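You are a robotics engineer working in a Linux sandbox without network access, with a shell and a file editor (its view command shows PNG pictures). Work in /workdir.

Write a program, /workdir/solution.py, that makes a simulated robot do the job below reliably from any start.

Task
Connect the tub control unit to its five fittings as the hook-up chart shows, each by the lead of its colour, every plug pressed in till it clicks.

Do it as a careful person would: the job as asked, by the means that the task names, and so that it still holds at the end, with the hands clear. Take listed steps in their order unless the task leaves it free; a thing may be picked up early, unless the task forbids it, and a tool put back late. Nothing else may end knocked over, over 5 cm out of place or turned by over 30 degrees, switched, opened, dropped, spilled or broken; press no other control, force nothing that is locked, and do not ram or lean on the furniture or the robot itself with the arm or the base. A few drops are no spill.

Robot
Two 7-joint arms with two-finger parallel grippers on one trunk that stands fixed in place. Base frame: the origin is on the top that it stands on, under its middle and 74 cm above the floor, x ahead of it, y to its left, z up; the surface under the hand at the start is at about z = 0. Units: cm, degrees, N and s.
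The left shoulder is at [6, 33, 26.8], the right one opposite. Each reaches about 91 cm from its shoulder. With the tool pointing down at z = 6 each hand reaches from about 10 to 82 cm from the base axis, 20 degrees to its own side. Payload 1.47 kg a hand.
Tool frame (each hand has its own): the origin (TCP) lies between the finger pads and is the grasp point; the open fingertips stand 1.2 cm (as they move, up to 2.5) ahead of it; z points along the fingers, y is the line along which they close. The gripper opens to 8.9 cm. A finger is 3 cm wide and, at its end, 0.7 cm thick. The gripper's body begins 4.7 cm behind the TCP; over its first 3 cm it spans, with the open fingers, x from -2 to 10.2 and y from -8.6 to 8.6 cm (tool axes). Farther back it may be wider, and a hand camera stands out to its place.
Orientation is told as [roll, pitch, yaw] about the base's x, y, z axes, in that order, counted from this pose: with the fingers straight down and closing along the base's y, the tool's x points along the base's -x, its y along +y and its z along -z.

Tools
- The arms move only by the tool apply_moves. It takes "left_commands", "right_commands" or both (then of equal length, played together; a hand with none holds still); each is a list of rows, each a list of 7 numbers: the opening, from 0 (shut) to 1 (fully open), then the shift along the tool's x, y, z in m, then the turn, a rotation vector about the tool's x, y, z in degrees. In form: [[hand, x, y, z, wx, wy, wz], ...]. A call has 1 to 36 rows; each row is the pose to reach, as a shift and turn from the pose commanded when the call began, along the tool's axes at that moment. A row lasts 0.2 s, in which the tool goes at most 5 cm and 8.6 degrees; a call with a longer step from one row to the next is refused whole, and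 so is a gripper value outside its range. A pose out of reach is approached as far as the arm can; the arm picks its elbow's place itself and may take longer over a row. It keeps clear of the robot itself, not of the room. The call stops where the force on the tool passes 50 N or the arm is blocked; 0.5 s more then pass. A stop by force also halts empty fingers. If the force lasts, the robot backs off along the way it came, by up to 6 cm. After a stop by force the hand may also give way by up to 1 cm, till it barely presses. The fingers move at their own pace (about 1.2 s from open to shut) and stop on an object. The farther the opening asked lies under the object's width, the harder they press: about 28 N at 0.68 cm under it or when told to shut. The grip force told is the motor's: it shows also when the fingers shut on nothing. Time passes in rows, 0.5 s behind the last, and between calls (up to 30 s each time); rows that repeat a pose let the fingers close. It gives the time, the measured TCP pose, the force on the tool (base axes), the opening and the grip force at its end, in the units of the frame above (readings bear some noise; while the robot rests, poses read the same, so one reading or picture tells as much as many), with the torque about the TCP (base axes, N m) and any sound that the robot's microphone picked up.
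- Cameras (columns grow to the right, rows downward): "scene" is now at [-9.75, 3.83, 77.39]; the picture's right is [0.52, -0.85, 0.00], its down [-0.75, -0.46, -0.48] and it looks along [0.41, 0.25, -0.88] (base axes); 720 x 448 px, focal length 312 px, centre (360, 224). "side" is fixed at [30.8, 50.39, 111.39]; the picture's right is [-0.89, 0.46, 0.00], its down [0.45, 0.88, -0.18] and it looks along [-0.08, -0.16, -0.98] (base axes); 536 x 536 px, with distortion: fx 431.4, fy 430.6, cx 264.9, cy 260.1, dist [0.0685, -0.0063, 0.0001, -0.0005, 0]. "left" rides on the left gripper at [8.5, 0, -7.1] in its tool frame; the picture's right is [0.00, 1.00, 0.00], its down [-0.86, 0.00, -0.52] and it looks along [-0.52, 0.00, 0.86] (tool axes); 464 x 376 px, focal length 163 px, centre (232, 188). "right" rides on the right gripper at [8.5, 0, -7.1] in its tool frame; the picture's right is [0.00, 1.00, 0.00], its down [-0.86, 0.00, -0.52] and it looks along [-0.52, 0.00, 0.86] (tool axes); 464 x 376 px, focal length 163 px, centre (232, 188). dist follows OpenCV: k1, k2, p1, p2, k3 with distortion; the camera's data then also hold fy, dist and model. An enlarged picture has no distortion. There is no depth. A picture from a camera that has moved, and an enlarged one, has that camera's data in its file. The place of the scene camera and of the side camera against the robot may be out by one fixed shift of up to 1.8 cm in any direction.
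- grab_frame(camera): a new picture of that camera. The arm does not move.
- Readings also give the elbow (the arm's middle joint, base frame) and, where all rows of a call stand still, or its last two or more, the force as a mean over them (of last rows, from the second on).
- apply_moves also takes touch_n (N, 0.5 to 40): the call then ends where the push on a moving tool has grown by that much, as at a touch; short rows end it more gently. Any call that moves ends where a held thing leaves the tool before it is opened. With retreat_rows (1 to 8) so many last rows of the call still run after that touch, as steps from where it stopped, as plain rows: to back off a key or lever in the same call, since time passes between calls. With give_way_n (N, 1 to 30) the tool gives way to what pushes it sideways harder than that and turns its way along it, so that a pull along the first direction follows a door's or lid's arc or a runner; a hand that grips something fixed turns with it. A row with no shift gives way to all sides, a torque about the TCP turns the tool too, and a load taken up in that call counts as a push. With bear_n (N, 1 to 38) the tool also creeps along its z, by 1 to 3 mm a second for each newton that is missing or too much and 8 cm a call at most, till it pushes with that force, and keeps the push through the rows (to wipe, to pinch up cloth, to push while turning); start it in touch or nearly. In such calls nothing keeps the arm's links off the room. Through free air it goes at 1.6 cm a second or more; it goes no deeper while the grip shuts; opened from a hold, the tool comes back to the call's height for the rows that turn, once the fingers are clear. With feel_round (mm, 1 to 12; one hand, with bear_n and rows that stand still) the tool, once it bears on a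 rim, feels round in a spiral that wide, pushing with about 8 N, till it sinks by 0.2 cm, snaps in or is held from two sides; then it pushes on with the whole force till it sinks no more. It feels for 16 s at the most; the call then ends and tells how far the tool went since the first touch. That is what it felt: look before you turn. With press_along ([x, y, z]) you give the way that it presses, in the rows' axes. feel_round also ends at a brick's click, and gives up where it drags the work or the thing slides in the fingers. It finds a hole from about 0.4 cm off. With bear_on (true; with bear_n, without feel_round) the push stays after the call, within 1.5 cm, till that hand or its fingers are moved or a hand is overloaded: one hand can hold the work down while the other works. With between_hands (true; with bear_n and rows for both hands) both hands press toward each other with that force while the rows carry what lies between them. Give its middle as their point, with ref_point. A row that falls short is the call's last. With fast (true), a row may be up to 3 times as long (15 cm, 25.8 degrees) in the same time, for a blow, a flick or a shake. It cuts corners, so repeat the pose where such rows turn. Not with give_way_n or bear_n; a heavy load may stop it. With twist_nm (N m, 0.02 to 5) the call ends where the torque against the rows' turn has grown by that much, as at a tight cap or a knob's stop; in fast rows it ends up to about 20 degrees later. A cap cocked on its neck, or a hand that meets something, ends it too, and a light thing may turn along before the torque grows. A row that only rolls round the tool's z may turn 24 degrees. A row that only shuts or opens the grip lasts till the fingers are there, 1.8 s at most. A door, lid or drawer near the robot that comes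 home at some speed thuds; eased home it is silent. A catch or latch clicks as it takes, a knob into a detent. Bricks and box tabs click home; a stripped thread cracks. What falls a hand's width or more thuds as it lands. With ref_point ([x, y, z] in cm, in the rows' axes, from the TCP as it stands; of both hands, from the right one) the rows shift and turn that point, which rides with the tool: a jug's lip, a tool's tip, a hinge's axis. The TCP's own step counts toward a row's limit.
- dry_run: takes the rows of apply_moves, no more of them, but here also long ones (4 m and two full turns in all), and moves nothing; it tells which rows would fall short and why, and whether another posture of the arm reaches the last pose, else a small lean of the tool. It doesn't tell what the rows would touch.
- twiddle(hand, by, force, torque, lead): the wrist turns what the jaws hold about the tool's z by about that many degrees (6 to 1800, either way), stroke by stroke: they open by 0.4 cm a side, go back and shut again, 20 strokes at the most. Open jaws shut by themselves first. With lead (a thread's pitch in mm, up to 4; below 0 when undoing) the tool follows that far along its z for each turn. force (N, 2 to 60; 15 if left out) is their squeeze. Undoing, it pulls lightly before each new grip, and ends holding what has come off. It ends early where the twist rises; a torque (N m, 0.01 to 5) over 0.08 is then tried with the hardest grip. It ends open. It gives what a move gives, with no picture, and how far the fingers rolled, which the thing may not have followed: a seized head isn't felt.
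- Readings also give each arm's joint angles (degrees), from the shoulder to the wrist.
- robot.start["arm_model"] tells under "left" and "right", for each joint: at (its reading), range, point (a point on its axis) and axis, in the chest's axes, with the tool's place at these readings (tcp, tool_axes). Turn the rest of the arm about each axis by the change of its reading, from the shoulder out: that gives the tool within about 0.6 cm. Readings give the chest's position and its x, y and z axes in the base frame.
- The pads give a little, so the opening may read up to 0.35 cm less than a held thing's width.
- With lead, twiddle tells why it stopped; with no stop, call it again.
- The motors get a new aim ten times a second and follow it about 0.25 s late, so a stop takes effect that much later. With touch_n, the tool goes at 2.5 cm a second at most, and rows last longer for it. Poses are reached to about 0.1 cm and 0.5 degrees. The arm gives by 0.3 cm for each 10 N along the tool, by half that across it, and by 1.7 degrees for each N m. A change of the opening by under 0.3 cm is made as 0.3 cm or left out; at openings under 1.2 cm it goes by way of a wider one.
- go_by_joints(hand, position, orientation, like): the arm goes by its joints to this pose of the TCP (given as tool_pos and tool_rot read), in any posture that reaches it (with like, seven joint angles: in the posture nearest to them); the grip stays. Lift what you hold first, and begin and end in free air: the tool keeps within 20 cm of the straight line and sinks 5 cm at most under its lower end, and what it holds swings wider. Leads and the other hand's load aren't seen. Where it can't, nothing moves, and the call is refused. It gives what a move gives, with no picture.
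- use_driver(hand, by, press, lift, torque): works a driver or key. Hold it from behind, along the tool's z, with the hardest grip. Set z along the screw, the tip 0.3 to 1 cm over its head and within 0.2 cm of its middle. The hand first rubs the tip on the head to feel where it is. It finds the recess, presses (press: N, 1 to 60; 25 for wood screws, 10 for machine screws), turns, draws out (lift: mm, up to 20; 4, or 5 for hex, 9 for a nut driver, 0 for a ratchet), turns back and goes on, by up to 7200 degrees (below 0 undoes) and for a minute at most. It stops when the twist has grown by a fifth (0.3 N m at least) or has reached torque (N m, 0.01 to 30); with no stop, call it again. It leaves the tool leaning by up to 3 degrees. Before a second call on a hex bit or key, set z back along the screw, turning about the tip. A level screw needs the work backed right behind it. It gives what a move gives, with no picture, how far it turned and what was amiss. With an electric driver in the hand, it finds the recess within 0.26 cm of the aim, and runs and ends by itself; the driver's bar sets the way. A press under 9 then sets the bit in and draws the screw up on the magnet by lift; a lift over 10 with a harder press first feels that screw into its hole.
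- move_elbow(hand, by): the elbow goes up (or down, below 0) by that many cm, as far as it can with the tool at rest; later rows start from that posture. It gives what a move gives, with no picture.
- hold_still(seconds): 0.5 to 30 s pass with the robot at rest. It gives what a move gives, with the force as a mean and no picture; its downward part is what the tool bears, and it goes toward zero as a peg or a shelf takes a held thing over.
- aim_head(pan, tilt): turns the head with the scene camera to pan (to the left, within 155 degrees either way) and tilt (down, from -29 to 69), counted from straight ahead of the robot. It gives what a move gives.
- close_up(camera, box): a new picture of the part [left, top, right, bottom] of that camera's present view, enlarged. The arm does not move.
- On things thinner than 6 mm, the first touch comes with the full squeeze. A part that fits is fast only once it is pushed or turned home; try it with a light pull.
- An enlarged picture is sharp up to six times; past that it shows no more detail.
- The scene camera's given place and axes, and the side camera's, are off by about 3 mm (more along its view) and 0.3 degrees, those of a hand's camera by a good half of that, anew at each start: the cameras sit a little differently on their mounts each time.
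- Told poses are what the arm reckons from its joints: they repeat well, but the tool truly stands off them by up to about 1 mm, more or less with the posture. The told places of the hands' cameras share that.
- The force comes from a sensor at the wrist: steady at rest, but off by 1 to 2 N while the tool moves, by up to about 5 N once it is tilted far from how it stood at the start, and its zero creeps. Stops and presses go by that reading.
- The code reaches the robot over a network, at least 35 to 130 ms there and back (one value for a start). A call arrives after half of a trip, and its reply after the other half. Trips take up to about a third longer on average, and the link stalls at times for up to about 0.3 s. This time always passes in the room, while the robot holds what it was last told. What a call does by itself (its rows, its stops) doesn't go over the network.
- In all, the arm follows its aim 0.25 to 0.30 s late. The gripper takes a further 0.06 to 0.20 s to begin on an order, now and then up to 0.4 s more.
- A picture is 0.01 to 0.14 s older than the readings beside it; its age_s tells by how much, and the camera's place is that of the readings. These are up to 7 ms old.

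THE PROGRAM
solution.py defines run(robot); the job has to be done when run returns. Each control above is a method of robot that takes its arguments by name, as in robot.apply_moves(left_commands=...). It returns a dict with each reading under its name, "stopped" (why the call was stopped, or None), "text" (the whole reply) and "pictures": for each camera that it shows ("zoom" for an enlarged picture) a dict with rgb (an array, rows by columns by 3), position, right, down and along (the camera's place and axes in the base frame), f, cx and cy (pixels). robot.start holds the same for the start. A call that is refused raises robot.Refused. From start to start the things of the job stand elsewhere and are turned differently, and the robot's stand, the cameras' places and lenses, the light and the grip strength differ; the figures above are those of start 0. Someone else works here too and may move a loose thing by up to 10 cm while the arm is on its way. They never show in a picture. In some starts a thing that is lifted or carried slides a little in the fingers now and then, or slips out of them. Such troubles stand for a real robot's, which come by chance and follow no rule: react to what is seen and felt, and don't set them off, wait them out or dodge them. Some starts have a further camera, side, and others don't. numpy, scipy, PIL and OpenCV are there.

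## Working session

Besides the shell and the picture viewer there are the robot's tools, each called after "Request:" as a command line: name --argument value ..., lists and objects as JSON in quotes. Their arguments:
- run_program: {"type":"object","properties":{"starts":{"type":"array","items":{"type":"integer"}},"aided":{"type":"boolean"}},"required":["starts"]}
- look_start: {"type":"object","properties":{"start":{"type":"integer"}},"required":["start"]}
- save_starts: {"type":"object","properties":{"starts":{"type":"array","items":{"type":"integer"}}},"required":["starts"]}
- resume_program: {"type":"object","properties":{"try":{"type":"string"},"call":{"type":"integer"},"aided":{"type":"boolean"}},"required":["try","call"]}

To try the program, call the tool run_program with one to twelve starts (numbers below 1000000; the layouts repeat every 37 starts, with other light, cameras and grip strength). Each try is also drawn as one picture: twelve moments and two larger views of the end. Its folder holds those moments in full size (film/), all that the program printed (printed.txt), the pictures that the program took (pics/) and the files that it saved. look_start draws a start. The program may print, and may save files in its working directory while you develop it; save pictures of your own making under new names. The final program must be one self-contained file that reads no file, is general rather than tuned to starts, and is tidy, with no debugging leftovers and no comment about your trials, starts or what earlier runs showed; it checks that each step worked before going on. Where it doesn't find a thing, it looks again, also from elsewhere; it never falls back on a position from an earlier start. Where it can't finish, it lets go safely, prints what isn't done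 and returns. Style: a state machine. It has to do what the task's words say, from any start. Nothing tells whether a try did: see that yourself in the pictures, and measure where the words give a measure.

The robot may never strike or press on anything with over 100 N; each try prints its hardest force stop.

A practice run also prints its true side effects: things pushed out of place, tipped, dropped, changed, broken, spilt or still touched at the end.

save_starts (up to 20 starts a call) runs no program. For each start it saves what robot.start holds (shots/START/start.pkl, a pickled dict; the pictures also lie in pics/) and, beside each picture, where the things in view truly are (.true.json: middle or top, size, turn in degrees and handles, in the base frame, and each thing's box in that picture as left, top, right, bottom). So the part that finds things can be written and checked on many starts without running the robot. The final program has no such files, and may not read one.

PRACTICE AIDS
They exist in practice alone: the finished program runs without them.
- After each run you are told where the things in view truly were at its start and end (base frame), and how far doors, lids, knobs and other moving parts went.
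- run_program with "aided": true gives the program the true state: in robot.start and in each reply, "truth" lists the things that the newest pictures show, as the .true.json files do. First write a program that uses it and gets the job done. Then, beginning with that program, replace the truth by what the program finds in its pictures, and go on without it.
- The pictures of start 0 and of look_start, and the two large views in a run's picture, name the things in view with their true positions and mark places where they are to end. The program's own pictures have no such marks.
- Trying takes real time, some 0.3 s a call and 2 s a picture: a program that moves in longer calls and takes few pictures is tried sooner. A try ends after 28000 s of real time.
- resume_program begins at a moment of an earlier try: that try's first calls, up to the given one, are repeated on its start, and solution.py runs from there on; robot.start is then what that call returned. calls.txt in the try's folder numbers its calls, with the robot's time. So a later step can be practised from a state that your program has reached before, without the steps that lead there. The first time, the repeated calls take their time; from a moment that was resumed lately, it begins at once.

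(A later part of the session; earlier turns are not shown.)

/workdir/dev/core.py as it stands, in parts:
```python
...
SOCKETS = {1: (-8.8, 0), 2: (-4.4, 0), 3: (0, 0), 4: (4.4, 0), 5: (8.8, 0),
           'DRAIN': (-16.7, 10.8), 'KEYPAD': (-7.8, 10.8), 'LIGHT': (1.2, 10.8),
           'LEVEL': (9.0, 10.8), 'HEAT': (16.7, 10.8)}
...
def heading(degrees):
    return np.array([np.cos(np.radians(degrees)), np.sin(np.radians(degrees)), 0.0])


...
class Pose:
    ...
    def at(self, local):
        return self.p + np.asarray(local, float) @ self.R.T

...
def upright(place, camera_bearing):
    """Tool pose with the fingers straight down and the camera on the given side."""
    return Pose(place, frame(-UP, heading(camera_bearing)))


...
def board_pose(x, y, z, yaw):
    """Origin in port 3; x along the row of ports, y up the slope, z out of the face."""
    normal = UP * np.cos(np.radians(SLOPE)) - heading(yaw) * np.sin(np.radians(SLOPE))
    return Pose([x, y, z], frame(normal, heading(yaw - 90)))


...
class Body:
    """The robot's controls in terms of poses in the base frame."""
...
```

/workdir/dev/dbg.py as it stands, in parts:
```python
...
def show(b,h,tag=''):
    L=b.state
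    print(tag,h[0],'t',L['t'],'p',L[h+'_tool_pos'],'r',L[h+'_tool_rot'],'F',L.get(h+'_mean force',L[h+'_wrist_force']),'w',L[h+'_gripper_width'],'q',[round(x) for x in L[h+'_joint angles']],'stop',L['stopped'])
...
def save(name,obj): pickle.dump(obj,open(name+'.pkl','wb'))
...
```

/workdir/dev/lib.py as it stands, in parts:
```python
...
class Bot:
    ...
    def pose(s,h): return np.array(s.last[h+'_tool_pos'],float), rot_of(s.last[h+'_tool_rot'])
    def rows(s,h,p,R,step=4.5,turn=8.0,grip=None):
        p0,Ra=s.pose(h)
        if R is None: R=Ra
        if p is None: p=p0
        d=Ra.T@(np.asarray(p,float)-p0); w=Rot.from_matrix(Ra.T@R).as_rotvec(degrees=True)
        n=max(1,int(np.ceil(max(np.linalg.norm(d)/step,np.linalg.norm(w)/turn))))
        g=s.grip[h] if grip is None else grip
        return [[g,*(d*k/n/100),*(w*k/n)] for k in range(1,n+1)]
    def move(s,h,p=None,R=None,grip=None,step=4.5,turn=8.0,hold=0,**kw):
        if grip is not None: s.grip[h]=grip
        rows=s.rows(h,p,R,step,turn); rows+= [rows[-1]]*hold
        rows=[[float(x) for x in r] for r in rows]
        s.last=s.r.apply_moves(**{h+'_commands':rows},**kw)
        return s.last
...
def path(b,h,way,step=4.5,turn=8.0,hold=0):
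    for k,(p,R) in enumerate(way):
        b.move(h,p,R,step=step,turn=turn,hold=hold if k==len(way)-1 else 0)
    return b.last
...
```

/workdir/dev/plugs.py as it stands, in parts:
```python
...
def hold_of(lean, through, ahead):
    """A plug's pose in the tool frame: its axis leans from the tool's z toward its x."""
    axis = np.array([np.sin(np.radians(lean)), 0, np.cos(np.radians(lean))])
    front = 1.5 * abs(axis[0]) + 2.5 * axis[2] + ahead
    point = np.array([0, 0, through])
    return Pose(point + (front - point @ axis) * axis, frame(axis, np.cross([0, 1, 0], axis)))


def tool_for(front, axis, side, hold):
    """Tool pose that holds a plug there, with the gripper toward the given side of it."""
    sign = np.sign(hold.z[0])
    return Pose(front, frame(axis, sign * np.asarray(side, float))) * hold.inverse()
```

```bash
cd /workdir; ls; ls dev runs; cat dev/core.py
```

```text
dev
pics
runs
shots
solution.py
start0
dev:
__pycache__
ba0.py
boards.py
col.py
core.py
dbg.py
lib.py
m.png
m1.png
m2.png
mont.py
mp.py
plugs.py
rect.py
scan.py
t1.py

runs:
003_start0
004_start0
005_start0
006_start0
007_start0
008_start0
import cv2
import numpy as np
from scipy.optimize import least_squares
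from scipy.spatial.transform import Rotation

# ---------------------------------------------------------------- the parts (cm, degrees)

SLOPE = 25.0            # of the board
PORT_HEIGHT = 5.4       # of the row of ports over the table
# Sockets on the board's face: to the right of port 3, and up the slope from it.
SOCKETS = {1: (-8.8, 0), 2: (-4.4, 0), 3: (0, 0), 4: (4.4, 0), 5: (8.8, 0),
           'DRAIN': (-16.7, 10.8), 'KEYPAD': (-7.8, 10.8), 'LIGHT': (1.2, 10.8),
           'LEVEL': (9.0, 10.8), 'HEAT': (16.7, 10.8)}
PIN = {'blue': 1.3, 'red': 1.0, 'yellow': 1.0, 'green': 3.0, 'orange': 3.0}
BODY, BOOT, RADIUS = 3.0, 1.2, 0.75

UP = np.array([0.0, 0.0, 1.0])
TOOL_DOWN = np.diag([-1.0, 1.0, -1.0])
LENS = np.array([8.5, 0.0, -7.1])
FULL_OPENING = 8.88
HANDS = ('left', 'right')


# ---------------------------------------------------------------- geometry

def unit(v):
    v = np.asarray(v, float)
    return v / np.linalg.norm(v)


def across(v, axis):
    return unit(v - (np.asarray(v, float) @ axis) * axis)


def turn(axis, degrees):
    return Rotation.from_rotvec(unit(axis) * degrees, degrees=True).as_matrix()


def heading(degrees):
    return np.array([np.cos(np.radians(degrees)), np.sin(np.radians(degrees)), 0.0])


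def bearing(v):
    return np.degrees(np.arctan2(v[1], v[0]))


def angle(a, b):
    return np.degrees(np.arccos(np.clip(unit(a) @ unit(b), -1, 1)))


def wrap(degrees, period=360.0):
    return (degrees + period / 2) % period - period / 2


def frame(z, x):
    z = unit(z)
    x = across(x, z)
    return np.stack([x, np.cross(z, x), z], 1)


class Pose:
    """A place p and axes R (as columns)."""

    def __init__(self, p, R):
        self.p, self.R = np.array(p, float), np.array(R, float)

    def __mul__(self, other):
        return Pose(self.at(other.p), self.R @ other.R)

    def at(self, local):
        return self.p + np.asarray(local, float) @ self.R.T

    def local(self, point):
        return (np.asarray(point, float) - self.p) @ self.R

    def inverse(self):
        return Pose(-self.R.T @ self.p, self.R.T)

    def shifted(self, by):
        return Pose(self.p + by, self.R)

    def nudged(self, change):
        return self * Pose(change[:3], Rotation.from_rotvec(change[3:], degrees=True).as_matrix())

    x = property(lambda self: self.R[:, 0])
    y = property(lambda self: self.R[:, 1])
    z = property(lambda self: self.R[:, 2])


def upright(place, camera_bearing):
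    """Tool pose with the fingers straight down and the camera on the given side."""
    return Pose(place, frame(-UP, heading(camera_bearing)))


def viewpoint(lens, target, camera_side):
    """Tool pose that shows the target in the free part of the hand camera's picture."""
    R = frame(np.asarray(target, float) - lens, camera_side)
    return Pose(np.asarray(lens, float) - R @ LENS, R)


def board_pose(x, y, z, yaw):
    """Origin in port 3; x along the row of ports, y up the slope, z out of the face."""
    normal = UP * np.cos(np.radians(SLOPE)) - heading(yaw) * np.sin(np.radians(SLOPE))
    return Pose([x, y, z], frame(normal, heading(yaw - 90)))


def socket_points(board):
    return board.at([[*place, 0.0] for place in SOCKETS.values()])


class Picture:
    def __init__(self, data, mount=None):
        self.rgb = data['rgb']
        self.f, self.centre = data['f'], np.array([data['cx'], data['cy']]) - 0.5
        self.told = Pose(data['position'], frame(data['along'], data['right']))
        self.pose = self.told if mount is None else self.told.nudged(mount)
        self.size = np.array(self.rgb.shape[1::-1])

    def project(self, points):
        q = self.pose.local(points)
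        return self.centre + self.f * q[..., :2] / np.maximum(q[..., 2:], 0.1)

    def depth(self, point):
        return self.pose.local(point)[..., 2]

    def ray(self, pixel):
        return unit(self.pose.R @ np.append((np.asarray(pixel) - self.centre) / self.f, 1.0))

    def shows(self, points, margin=0):
        uv = self.project(points)
        return ((uv >= margin) & (uv <= self.size - 1 - margin)).all(-1)

    def sample(self, image, points):
        """Values of an image of this picture's size at a grid of points in space."""
        uv = self.project(points).astype(np.float32)
        return cv2.remap(image, uv[..., 0], uv[..., 1], cv2.INTER_LINEAR)

    def gray(self):
        return cv2.cvtColor(self.rgb, cv2.COLOR_RGB2GRAY).astype(np.float32)


def grid(pose, half_width, half_height, step):
    """Points of a patch of a pose's x-y plane, laid out as a picture."""
    a = np.arange(-round(half_width / step), round(half_width / step) + 1) * step
    b = np.arange(-round(half_height / step), round(half_height / step) + 1) * step
    return pose.p + a[None, :, None] * pose.x + b[:, None, None] * pose.y


# ---------------------------------------------------------------- seeing the board

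def search_board(picture):
    """The board's pose from the pattern of its ten sockets, or None."""
    gray = cv2.GaussianBlur(picture.gray(), (0, 0), 0.8)
    radius = 1.0 * picture.f / (picture.pose.p[2] - 7.0)
    ring = [cv2.warpAffine(gray, np.float32([[1, 0, dx], [0, 1, dy]]), gray.shape[::-1])
            for dx, dy, _ in radius * np.array([heading(a) for a in range(0, 360, 30)])]
    darkest = np.min(ring, 0)
    spots = cv2.dilate(np.clip((darkest - gray) / (darkest + 20), 0, 0.25), np.ones((3, 3), np.uint8))
    floor = grid(Pose([22, 30, 0], np.eye(3)), 14, 18, 0.2)
    best = (0.0, None)
    for yaw in np.arange(-35, 35.1, 1.0):
        score = sum(picture.sample(spots, floor + point)
                    for point in socket_points(board_pose(0, 0, PORT_HEIGHT, yaw)))
        if score.max() > best[0]:
            x, y, _ = floor[score >= score.max()].mean(0)
            best = (score.max(), (x, y, PORT_HEIGHT, yaw))
    return best[1] if best[0] > 1.4 else None


def hole_pixel(picture, socket):
    """Pixel of the middle of the dark hole near a socket's expected pose, or None."""
    step = 0.04
    points = grid(socket, 1.8, 1.8, step)
    if not picture.shows(points[[0, 0, -1, -1], [0, -1, 0, -1]]).all():
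        return None
    patch = cv2.GaussianBlur(picture.sample(picture.gray(), points), (0, 0), 1.0)
    middle = len(patch) // 2
    rows, columns = np.indices(patch.shape)
    rough = cv2.GaussianBlur(patch, (0, 0), 5.0) - cv2.GaussianBlur(patch, (0, 0), 16.0)
    rough[np.hypot(rows - middle, columns - middle) > 0.75 / step] = np.inf
    seed = np.unravel_index(rough.argmin(), rough.shape)
    off = np.hypot(rows - seed[0], columns - seed[1]) * step
    dark, light = np.median(patch[off < 0.15]), np.percentile(patch[(off > 0.6) & (off < 1.0)], 65)
    labels = cv2.connectedComponents((patch < (dark + light) / 2).astype(np.uint8))[1]
    hole = labels == labels[seed]
    if light - dark < 25 or not labels[seed] or not 0.2 < hole.sum() * step ** 2 < 1.8:
        return None
    centre = points[hole].mean(0)
    if np.linalg.norm(points[hole] - centre, axis=1).max() > 1.05:
        return None
    return picture.project(centre)


def fit_board(guess, sightings):
    """Fits the board's pose and both hand cameras' mounting errors to the holes seen.

    A sighting is (hand, picture, index of the socket, pixel). Gives the board's figures,
    the mounts and the miss of each sighting in cm.
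    """
    def misses(state):
        points = socket_points(board_pose(*state[:4]))
        mounts = dict(zip(HANDS, state[4:].reshape(2, 6)))
        out = []
        for hand, picture, index, pixel in sightings:
            q = picture.told.nudged(mounts[hand]).local(points[index])
            out.append(q[:2] - (pixel - picture.centre) / picture.f * q[2])
        return np.array(out)

    def residuals(state):
        miss = misses(state).ravel() / 0.04
        return np.concatenate([miss / (1 + (miss / 3) ** 2) ** 0.25, state[4:] / 0.25,
                               [(state[2] - PORT_HEIGHT) / 0.5]])

    state = least_squares(residuals, np.append(guess, np.zeros(12))).x
    return state[:4], dict(zip(HANDS, state[4:].reshape(2, 6))), np.linalg.norm(misses(state), axis=1)


# ---------------------------------------------------------------- the robot

class Body:
    """The robot's controls in terms of poses in the base frame."""

    def __init__(self, robot):
        self.robot, self.state = robot, robot.start
        self.grip = {hand: 1.0 for hand in HANDS}
        self.mount = {hand: np.zeros(6) for hand in HANDS}
        self.lens = {hand: robot.start['pictures'][hand] for hand in HANDS}

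    def pose(self, hand):
        turned = Rotation.from_euler('xyz', self.state[hand + '_tool_rot'], degrees=True)
        return Pose(self.state[hand + '_tool_pos'], turned.as_matrix() @ TOOL_DOWN)

    def joints(self, hand):
        return np.array(self.state[hand + '_joint angles'])

    def force(self, hand):
        return np.array(self.state.get(hand + '_mean force', self.state[hand + '_wrist_force']))

    def opening(self, hand):
        return self.state[hand + '_gripper_width']

    def rest(self, seconds):
        self.state = self.robot.hold_still(seconds=seconds)

    def rows(self, hand, start, poses):
        return [[self.grip[hand], *map(float, start.local(pose.p) / 100),
                 *map(float, Rotation.from_matrix(start.R.T @ pose.R).as_rotvec(degrees=True))]
                for pose in poses]

    def follow(self, ways, step=4.0, swing=7.5, settle=2, **options):
        """Takes each hand through its list of poses, all in step. False if it was stopped."""
        track = {hand: [self.pose(hand)] for hand in ways}
        for goals in zip(*ways.values()):
            legs = {hand: (track[hand][-1], goal) for hand, goal in zip(ways, goals)}
            turns = {hand: Rotation.from_matrix(a.R.T @ b.R).as_rotvec() for hand, (a, b) in legs.items()}
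            count = int(np.ceil(max(max(np.linalg.norm(b.p - a.p) / step,
                                        np.degrees(np.linalg.norm(turns[hand])) / swing, 0.5)
                                    for hand, (a, b) in legs.items())))
            for hand, (a, b) in legs.items():
                track[hand] += [Pose(a.p + (b.p - a.p) * part,
                                     a.R @ Rotation.from_rotvec(turns[hand] * part).as_matrix())
                                for part in np.arange(1, count + 1) / count]
        for poses in track.values():
            poses += poses[-1:] * settle
        length, per_call = len(track[next(iter(ways))]), min(36, int(165 / swing))
        for first in range(0, length - 1, per_call):
            commands = {hand + '_commands': self.rows(hand, poses[first], poses[first + 1:first + 1 + per_call])
                        for hand, poses in track.items()}
            self.state = self.robot.apply_moves(**commands, **options)
            if self.state['stopped']:
                return False
        return True

    def move(self, hand, *poses, **options):
        return self.follow({hand: poses}, **options)

    def set_opening(self, hand, cm):
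        self.grip[hand] = float(np.clip(cm / FULL_OPENING, 0, 1))
        self.state = self.robot.apply_moves(**{hand + '_commands': [[self.grip[hand]] + [0.0] * 6] * 2})

    def look(self, hand):
        return Picture(self.robot.grab_frame(camera=hand)['pictures'][hand], self.mount[hand])

    def look_at(self, hand, points, margin=6):
        """An enlarged picture of the part of a hand camera's view that holds these points."""
        lens = self.lens[hand]
        size = np.array(lens['rgb'].shape[1::-1], float)
        view = Picture(lens, self.mount[hand])
        mounted = Pose(self.robot.start[hand + '_tool_pos'], Rotation.from_euler(
            'xyz', self.robot.start[hand + '_tool_rot'], degrees=True).as_matrix() @ TOOL_DOWN).inverse()
        view.pose = self.pose(hand) * mounted * view.pose
        uv = view.project(np.reshape(points, (-1, 3)))
        low, high = np.clip(uv.min(0) - margin, 0, size), np.clip(uv.max(0) + margin, 0, size)
        span = size * np.clip(((high - low) / size).max(), 1 / 6, 1)
        corner = np.clip((low + high - span) / 2, 0, size - span)
        box = [float(v) for v in (*corner, *(corner + span))]
        return Picture(self.robot.close_up(camera=hand, box=box)['pictures']['zoom'], self.mount[hand])
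```

```bash
cd /workdir; cat dev/plugs.py; cat dev/dbg.py dev/mp.py; cat solution.py
```

```text
from core import *

# Hue range (degrees) and least saturation of each lead's colour.
SHADES = {'red': (-20, 11, 0.5), 'orange': (11, 28, 0.6), 'yellow': (37, 62, 0.55),
          'green': (80, 170, 0.25), 'blue': (200, 250, 0.33)}


def colour_mask(picture, colour):
    low, high, saturation = SHADES[colour]
    smooth = cv2.GaussianBlur(picture.rgb.astype(np.float32) / 255, (0, 0), 0.5 + picture.f / 1500)
    hue, sat, value = cv2.split(cv2.cvtColor(smooth, cv2.COLOR_RGB2HSV))
    return (((hue - low) % 360 < high - low) & (sat > saturation) & (value > 0.12)).astype(np.uint8)


def plug_stencil(direction, step):
    """Weights that answer to a plug's body and boot with nothing of its colour around."""
    points = grid(Pose([0, 0, 0], np.eye(3)), 3.2, 3.2, step)
    along, aside = points @ heading(direction), np.abs(points @ heading(direction + 90))
    zones = [((np.abs(along) < 1.4) & (aside < 0.62), 0.8),
             ((along < -1.5) & (along > -2.9) & (aside < 0.2), 0.2),
             ((np.abs(along) < 1.5) & (aside > 1.0) & (aside < 1.4), -0.4),
             ((along > 1.75) & (along < 2.4) & (aside < 0.8), -0.25),
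             ((along < -1.9) & (along > -2.9) & (aside > 0.6) & (aside < 1.1), -0.25)]
    return sum(zone * weight / zone.sum() for zone, weight in zones).astype(np.float32)


def spot_plugs(picture, mask, plane, half_width, half_height, directions, step=0.12):
    """Plug-shaped patches on a plane, best first: (score, the body's middle, the tip's direction)."""
    points = grid(plane, half_width, half_height, step)
    flat = picture.sample(mask.astype(np.float32), points)
    scores = np.array([cv2.filter2D(flat, -1, plug_stencil(d, step), borderType=cv2.BORDER_CONSTANT)
                       for d in directions])
    best, found = scores.max(0), []
    while best.max() > 0.5 and len(found) < 6:
        at = np.unravel_index(best.argmax(), best.shape)
        found.append((best[at], points[at], plane.R @ heading(directions[scores[:, at[0], at[1]].argmax()])))
        best[np.linalg.norm(points - points[at], axis=-1) < 1.6] = 0
    return found


def plug_shape(colour):
    """Corner points of body and boot. Origin in the body's front face, z to the tip, y the wide way."""
    ring = np.array([heading(a) for a in range(0, 360, 10)])
    if colour == 'blue':
        edge = 0.16
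        core = np.array([[x * (0.75 - edge), y * (0.85 - edge), z]
                         for x in (-1, 1) for y in (-1, 1) for z in (-edge, edge - BODY)])
        ball = np.array([unit(v) for v in np.indices((3, 3, 3)).reshape(3, -1).T - 1 if v.any()])
        body = (core[:, None] + edge * ball).reshape(-1, 3)
    else:
        body = np.concatenate([ring * radius - UP * back for radius, back in
                               ((0.63, 0), (RADIUS, 0.12), (RADIUS, BODY - 0.12), (0.63, BODY))])
    return body, np.concatenate([ring * 0.43 - UP * BODY, ring * 0.27 - UP * (BODY + BOOT)])


def outline_distance(corners, pixels):
    """Distance of pixels outside (below 0: inside) the convex outline of some corners."""
    hull = corners[cv2.convexHull(corners.astype(np.float32), returnPoints=False)[:, 0]]
    edges = np.roll(hull, -1, 0) - hull
    normals = edges[:, ::-1] * [1, -1] / np.maximum(np.linalg.norm(edges, axis=1, keepdims=True), 1e-9)
    return (pixels @ normals.T - (hull * normals).sum(1)).max(1)


def outline_misses(picture, pixels, plug, shape):
    parts = [outline_distance(picture.project(plug.at(part)), pixels) for part in shape]
    return (np.min(parts, 0) + 0.5) * picture.depth(plug.p) / picture.f


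def outline_pixels(picture, mask, plug, shape, reach):
    """Edge pixels of a colour's patches near a plug's expected outline, without the cord's."""
    contours = cv2.findContours(mask, cv2.RETR_EXTERNAL, cv2.CHAIN_APPROX_NONE)[0]
    pixels = np.concatenate([c[:, 0] for c in contours if len(c) > 20] + [np.zeros((0, 2))]).astype(float)
    pixels = pixels[((pixels > 0) & (pixels < picture.size - 1)).all(1)]
    pixels = pixels[np.abs(outline_misses(picture, pixels, plug, shape)) < reach]
    return pixels[::max(1, len(pixels) // 200)]


def fit_plug(colour, views, guess, leeway):
    """The plug pose whose outline fits the views (picture, mask), and the share of outline that fits.

    leeway: how far the guess may be off, along and about its own axes.
    """
    shape, middle = plug_shape(colour), Pose([0, 0, -BODY / 2], np.eye(3))
    leeway, change = np.array(leeway, float), np.zeros(6)

    def posed(state):
        return (guess * middle).nudged(state * leeway) * middle.inverse()

    for reach, scale in ((0.8, 0.25), (0.4, 0.08), (0.2, 0.03)):
        edges = [(picture, outline_pixels(picture, mask, posed(change), shape, reach)) for picture, mask in views]
        if min(len(pixels) for _, pixels in edges) < 20:
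            return guess, 0.0

        def residuals(state):
            plug, out = posed(state), [state * 0.1]
            for picture, pixels in edges:
                miss = outline_misses(picture, pixels, plug, shape) / scale
                out.append(np.sign(miss) * np.sqrt(np.log1p(miss ** 2) * 10 / len(pixels)))
            return np.concatenate(out)

        change = least_squares(residuals, change, diff_step=None, max_nfev=25, ftol=1e-4).x
    plug = posed(change)
    return plug, min(overlap(picture, mask, plug, shape) for picture, mask in views)


def overlap(picture, mask, plug, shape):
    """How well a colour's patch and a plug's outline cover each other, from 0 to 1."""
    drawn = np.zeros_like(mask)
    for part in shape:
        hull = cv2.convexHull(picture.project(plug.at(part)).astype(np.float32))
        cv2.fillConvexPoly(drawn, np.int32(hull * 16), 1, shift=4)
    near = cv2.distanceTransform(1 - drawn, cv2.DIST_L2, 3) < 0.4 * picture.f / picture.depth(plug.p)
    return (drawn & mask).sum() / max(((drawn | mask) * near).sum(), 1)


def plug_pose(middle, axis, wide):
    axis = unit(axis)
    return Pose(middle + axis * BODY / 2, frame(axis, np.cross(wide, axis)))


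def hold_of(lean, through, ahead):
    """A plug's pose in the tool frame: its axis leans from the tool's z toward its x."""
    axis = np.array([np.sin(np.radians(lean)), 0, np.cos(np.radians(lean))])
    front = 1.5 * abs(axis[0]) + 2.5 * axis[2] + ahead
    point = np.array([0, 0, through])
    return Pose(point + (front - point @ axis) * axis, frame(axis, np.cross([0, 1, 0], axis)))


def tool_for(front, axis, side, hold):
    """Tool pose that holds a plug there, with the gripper toward the given side of it."""
    sign = np.sign(hold.z[0])
    return Pose(front, frame(axis, sign * np.asarray(side, float))) * hold.inverse()
import pickle,numpy as np
np.set_printoptions(suppress=True,precision=2,linewidth=170)
def show(b,h,tag=''):
    L=b.state
    print(tag,h[0],'t',L['t'],'p',L[h+'_tool_pos'],'r',L[h+'_tool_rot'],'F',L.get(h+'_mean force',L[h+'_wrist_force']),'w',L[h+'_gripper_width'],'q',[round(x) for x in L[h+'_joint angles']],'stop',L['stopped'])
def extra(rep):
    return [l for l in rep['text'].split('\n') if not l.startswith(('t:','left_','right_','chest','head pan','left joints','right joints'))]
def save(name,obj): pickle.dump(obj,open(name+'.pkl','wb'))
import cv2
def overlay(picture,mask,plug,shape):
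    im=picture.rgb.copy()
    cv2.drawContours(im,cv2.findContours(mask,cv2.RETR_LIST,cv2.CHAIN_APPROX_NONE)[0],-1,(255,255,255),1)
    if plug is not None:
        for part in shape:
            hull=cv2.convexHull(picture.project(plug.at(part)).astype(np.float32))
            cv2.polylines(im,[np.int32(hull*16)],True,(255,0,255),1,cv2.LINE_AA,4)
    return im
import pickle,sys,numpy as np,cv2
from PIL import Image
def montage(ims,cols,path='/workdir/dev/m.png',labels=None,scale=1):
    ims=[cv2.resize(i,None,fx=scale,fy=scale,interpolation=cv2.INTER_AREA if scale<1 else cv2.INTER_CUBIC) if scale!=1 else i.copy() for i in ims]
    h=max(i.shape[0] for i in ims); w=max(i.shape[1] for i in ims)
    rows=(len(ims)+cols-1)//cols
    M=np.zeros((rows*h,cols*w,3),np.uint8)
    for k,i in enumerate(ims):
        if i.ndim==2: i=np.dstack([i]*3)
        i=np.ascontiguousarray(i)
        cv2.putText(i,str(labels[k] if labels is not None else k),(4,16),0,0.55,(255,0,255),2)
        M[k//cols*h:k//cols*h+i.shape[0],k%cols*w:k%cols*w+i.shape[1]]=i
    Image.fromarray(M).save(path)
if __name__=='__main__':
    P=pickle.load(open(sys.argv[1]+'/pics.pkl','rb'))
    idx=list(map(int,sys.argv[3:])) or list(range(len(P)))
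    montage([P[i]['rgb'] for i in idx],int(sys.argv[2]),labels=idx)
import sys,re
sys.path.insert(0,'/workdir/dev')
from plugs import *
from dbg import *
def short(t):
    m=re.search(r'row ([\d, ]+) \(row \d: (.*?); short by ([\d.]+)',t)
    return 'ok' if 'every row' in t else (m.group(1).replace(', ','')+':'+m.group(2).split()[-2][:3]+m.group(3) if m else t[:60])
def run(robot):
    b=Body(robot); B=board_pose(20.55,30,5.4,0); pics=[]
    b.follow({'left':[upright([30,55,36],90),upright([33,60,30],60)],'right':[upright([33,-5,30],90),upright([26,10,22],0)]})
    show(b,'left');show(b,'right')
    for port,es in ((1,(90,)),(2,(30,45,70)),(3,(20,30,45,90)),(4,(0,15,30)),(5,(0,15,30))):
        S=B.at([*SOCKETS[port],0])
        for e in es:
            out=[]
            for lean in (22,30,38):
                H=hold_of(lean,1.5,.4); side=B.R@heading(e)
                T=[tool_for(S+B.z*h+off,-B.z,side,H) for h,off in ((8,[6,-5,0]),(5,0),(2.5,0),(0,0))]
                out.append(short(robot.dry_run(right_commands=b.rows('right',b.pose('right'),T))['text']))
            print(port,e,out)
    b.follow({'left':[upright([33,50,26],0)],'right':[upright([25,5,25],0)]})
    for port,es in (('DRAIN',(90,)),('KEYPAD',(90,180)),('LIGHT',(90,)),('LEVEL',(90,)),('HEAT',(90,))):
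        S=B.at([*SOCKETS[port],0])
        if port=='LEVEL': b.move('right',upright([22,-8,25],0))
        for e in es:
            out=[]
            for lean in (22,30,38):
                H=hold_of(lean,1.5,.4); side=B.R@heading(e)
                T=[tool_for(S+B.z*h+off,-B.z,side,H) for h,off in ((8,[4,0,0]),(5,0),(2.5,0),(0,0))]
                out.append(short(robot.dry_run(left_commands=b.rows('left',b.pose('left'),T))['text']))
            print(port,e,out)
```

View /workdir/start0/pics/000_side.png

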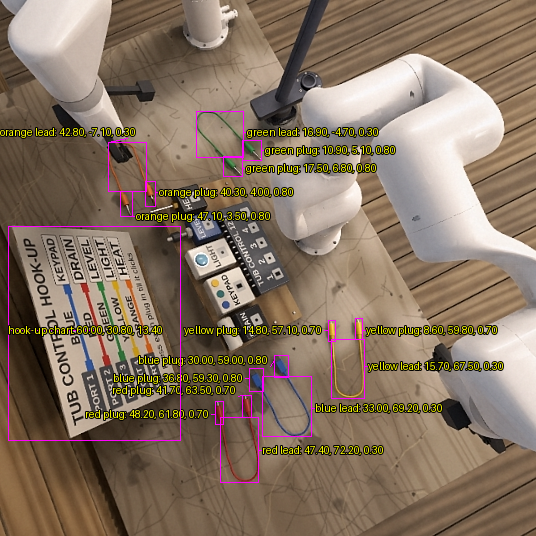

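View /workdir/start0/pics/000_scene.png

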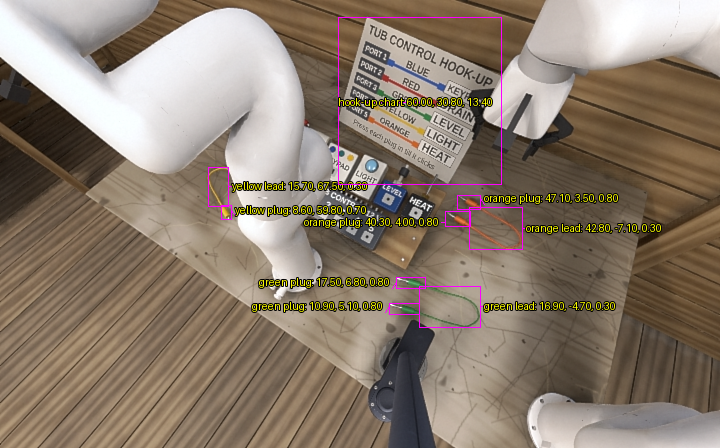

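```bash
cd /workdir; cat dev/lib.py | head -80; cat > solution.py <<'EOF'
import sys,re,time,pickle
sys.path.insert(0,'/workdir/dev')
from plugs import *
from dbg import *
def run(robot):
    b=Body(robot); B=board_pose(20.55,30,5.4,0)
    res={}
    b.move('right',upright([33,0,30],90),upright([30,8,25],90))
    show(b,'left');show(b,'right')
    t0=time.time()
    for port in (1,2,3):
        S=B.at([*SOCKETS[port],0])
        for lean in (-75,-60,-45,25,40):
            for e in (0,20,40,60,90):
                H=hold_of(lean,1.5,.4); side=B.R@heading(e)
                T=[tool_for(S+B.z*h+off,-B.z,side,H) for h,off in ((10,[6,-5,0]),(4,0),(0,0))]
                b.grip['right']=0.2
                t=robot.dry_run(right_commands=b.rows('right',b.pose('right'),T))['text']
                res['right',port,lean,e]=t
    print(time.time()-t0)
    save('res',res)
EOF
```

```text
import numpy as np, cv2, pickle
from scipy.spatial.transform import Rotation as Rot
R0=np.diag([-1.,1,-1])
def rot_of(rpy): return Rot.from_euler('xyz',rpy,degrees=True).as_matrix()@R0
def rpy_of(R): return Rot.from_matrix(R@R0.T).as_euler('xyz',degrees=True)
def unit(v): v=np.asarray(v,float); return v/np.linalg.norm(v)
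class Bot:
    def __init__(s,robot):
        s.r=robot; s.last=robot.start; s.grip={'left':1.,'right':1.}; s.pics=[]
    def pose(s,h): return np.array(s.last[h+'_tool_pos'],float), rot_of(s.last[h+'_tool_rot'])
    def rows(s,h,p,R,step=4.5,turn=8.0,grip=None):
        p0,Ra=s.pose(h)
        if R is None: R=Ra
        if p is None: p=p0
        d=Ra.T@(np.asarray(p,float)-p0); w=Rot.from_matrix(Ra.T@R).as_rotvec(degrees=True)
        n=max(1,int(np.ceil(max(np.linalg.norm(d)/step,np.linalg.norm(w)/turn))))
        g=s.grip[h] if grip is None else grip
        return [[g,*(d*k/n/100),*(w*k/n)] for k in range(1,n+1)]
    def move(s,h,p=None,R=None,grip=None,step=4.5,turn=8.0,hold=0,**kw):
        if grip is not None: s.grip[h]=grip
        rows=s.rows(h,p,R,step,turn); rows+= [rows[-1]]*hold
        rows=[[float(x) for x in r] for r in rows]
        s.last=s.r.apply_moves(**{h+'_commands':rows},**kw)
        return s.last
    def joints(s,h,p,R,like=None):
        kw={} if like is None else {'like':[float(x) for x in like]}
        s.last=s.r.go_by_joints(hand=h,position=[float(x) for x in p],orientation=[float(x) for x in rpy_of(R)],**kw)
        return s.last
    def show(s,h,tag=''):
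        L=s.last
        print(tag,'t',L['t'],'pos',L[h+'_tool_pos'],'rot',L[h+'_tool_rot'],'F',L[h+'_wrist_force'],'w',L[h+'_gripper_width'],L[h+'_gripper_force'],'q',L[h+'_joint angles'],'stop',L['stopped'])
    def grab(s,c):
        r=s.r.grab_frame(camera=c); p=r['pictures'][c]; s.pics.append(p); return p
    def zoom(s,c,box):
        r=s.r.close_up(camera=c,box=[float(x) for x in box]); p=r['pictures']['zoom']; s.pics.append(p); return p
def project(pic,P):
    d=np.asarray(P,float)-pic['position']
    z=d@pic['along']
    return np.stack([pic['cx']+pic['f']*(d@pic['right'])/z,pic['cy']+pic['f']*(d@pic['down'])/z],-1)
def ray(pic,uv):
    uv=np.asarray(uv,float)
    return pic['along']+((uv[...,0:1]-pic['cx'])*pic['right']+(uv[...,1:2]-pic['cy'])*pic['down'])/pic['f']
UP=np.array([0,0,1.])
PIN={'red':1.,'yellow':1.,'blue':1.3,'green':3.,'orange':3.}
def tool_for(p,e,gam):
    """plug axis p (toward the tip), e: unit, across p, toward the gripper; camera on the cord's side"""
    g=np.radians(gam); z=np.cos(g)*p-np.sin(g)*e; x=-np.sin(g)*p-np.cos(g)*e
    return np.stack([x,np.cross(z,x),z],1)
def truth_plugs(rep,col):
    out=[]
    for t in rep['truth'] if isinstance(rep['truth'],list) else rep['truth']['things']:
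        if t['name']==col+' plug':
            a=np.radians(t['yaw']); p=np.array([-np.sin(a),np.cos(a),0]); L=PIN[col]+4.2
            out.append((np.array(t['centre'])+p*(L/2-PIN[col]),p))
    return out

def orient(z,x):
    z=unit(z); x=np.asarray(x,float); x=unit(x-(x@z)*z); return np.stack([x,np.cross(z,x),z],1)
CAM=np.array([8.5,0,-7.1])
def view(cam,target,side):
    R=orient(np.asarray(target,float)-cam,side); return np.asarray(cam,float)-R@CAM,R
class Kin:
    def __init__(s,m):
        s.at=np.array(m['at']); s.rng=np.array(m['range']); s.P=np.array(m['point'])+[0,0,26.8]
        s.A=np.array([unit(a) for a in m['axis']]); s.tcp=np.array(m['tcp'])+[0,0,26.8]; s.T=np.array(m['tool_axes']).T
        U,_,V=np.linalg.svd(s.T); s.T=U@V
    def fk(s,q):
        R=np.eye(3);t=np.zeros(3);P=[];A=[]
        Rs=Rot.from_rotvec(s.A*np.radians(q-s.at)[:,None]).as_matrix()
        for i in range(7):
            P.append(R@s.P[i]+t);A.append(R@s.A[i])
            t=t+R@(s.P[i]-Rs[i]@s.P[i]);R=R@Rs[i]
        return R@s.tcp+t,R@s.T,np.array(P),np.array(A)
    def ik(s,p,R,q0,pref=None,it=100):
        q=np.array(q0,float); pref=q.copy() if pref is None else np.array(pref,float)
        for k in range(it):
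            a,B,P,A=s.fk(q)
            e=np.r_[p-a,20*Rot.from_matrix(R@B.T).as_rotvec()]
            J=np.r_[np.cross(A,a-P).T,20*A.T]
            Ji=J.T@np.linalg.inv(J@J.T+0.5*np.eye(6))
```

Request:
run_program --starts '[0]'

```text
start 0: the program ran to its end; ended at 12 s after 76 calls; force stops 0; side effects: none; picture: runs/009_start0/film.png
truly, at the start (base frame, cm): red lead middle [47.4, 72.2, 0.3]; red plug middle [41.7, 63.5, 0.7], turned 166.0 degrees; red plug middle [48.2, 61.8, 0.7], turned 166.0 degrees; blue lead middle [33.0, 69.2, 0.3]; blue plug middle [30.0, 59.0, 0.8], turned -178.0 degrees; blue plug middle [36.8, 59.3, 0.8], turned -178.0 degrees; yellow lead middle [15.7, 67.5, 0.3]; yellow plug middle [8.6, 59.8, 0.7], turned 156.0 degrees; yellow plug middle [14.8, 57.1, 0.7], turned 156.0 degrees; green lead middle [16.9, -4.7, 0.3]; green plug middle [10.9, 5.1, 0.8], turned 14.0 degrees; green plug middle [17.5, 6.8, 0.8], turned 14.0 degrees; orange lead middle [42.8, -7.1, 0.3]; orange plug middle [40.3, 4.0, 0.8], turned -4.0 degrees; orange plug middle [47.1, 3.5, 0.8], turned -4.0 degrees; hook-up chart middle [60.0, 30.8, 13.4], turned -97.0 degrees
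truly, at the end (base frame, cm): red lead middle [47.4, 72.2, 0.3]; red plug middle [41.7, 63.5, 0.7], turned 166.0 degrees; red plug middle [48.2, 61.8, 0.7], turned 166.0 degrees; blue lead middle [33.0, 69.2, 0.3]; blue plug middle [30.0, 59.0, 0.8], turned -178.0 degrees; blue plug middle [36.8, 59.3, 0.8], turned -178.0 degrees; yellow lead middle [15.7, 67.5, 0.3]; yellow plug middle [8.6, 59.8, 0.7], turned 156.0 degrees; yellow plug middle [14.8, 57.1, 0.7], turned 156.0 degrees; green lead middle [16.9, -4.7, 0.3]; green plug middle [10.9, 5.1, 0.8], turned 14.0 degrees; green plug middle [17.5, 6.8, 0.8], turned 14.0 degrees; orange lead middle [42.8, -7.1, 0.3]; orange plug middle [40.3, 4.0, 0.8], turned -4.0 degrees; orange plug middle [47.1, 3.5, 0.8], turned -4.0 degrees; hook-up chart middle [60.0, 30.8, 13.4], turned -97.0 degrees
 l t 4.0 p [6.82, 73.06, 34.16] r [0.0, 0.0, 0.0] F [0.04, 0.01, 0.01] w 8.88 q [-87, -15, -2, 114, 0, 81, 92] stop None
 r t 4.0 p [29.94, 8.0, 24.95] r [0.0, -0.2, -89.8] F [-0.11, 0.41, -0.1] w 8.88 q [45, 0, 15, 113, 0, 67, -30] stop None
51.85166692733765
```

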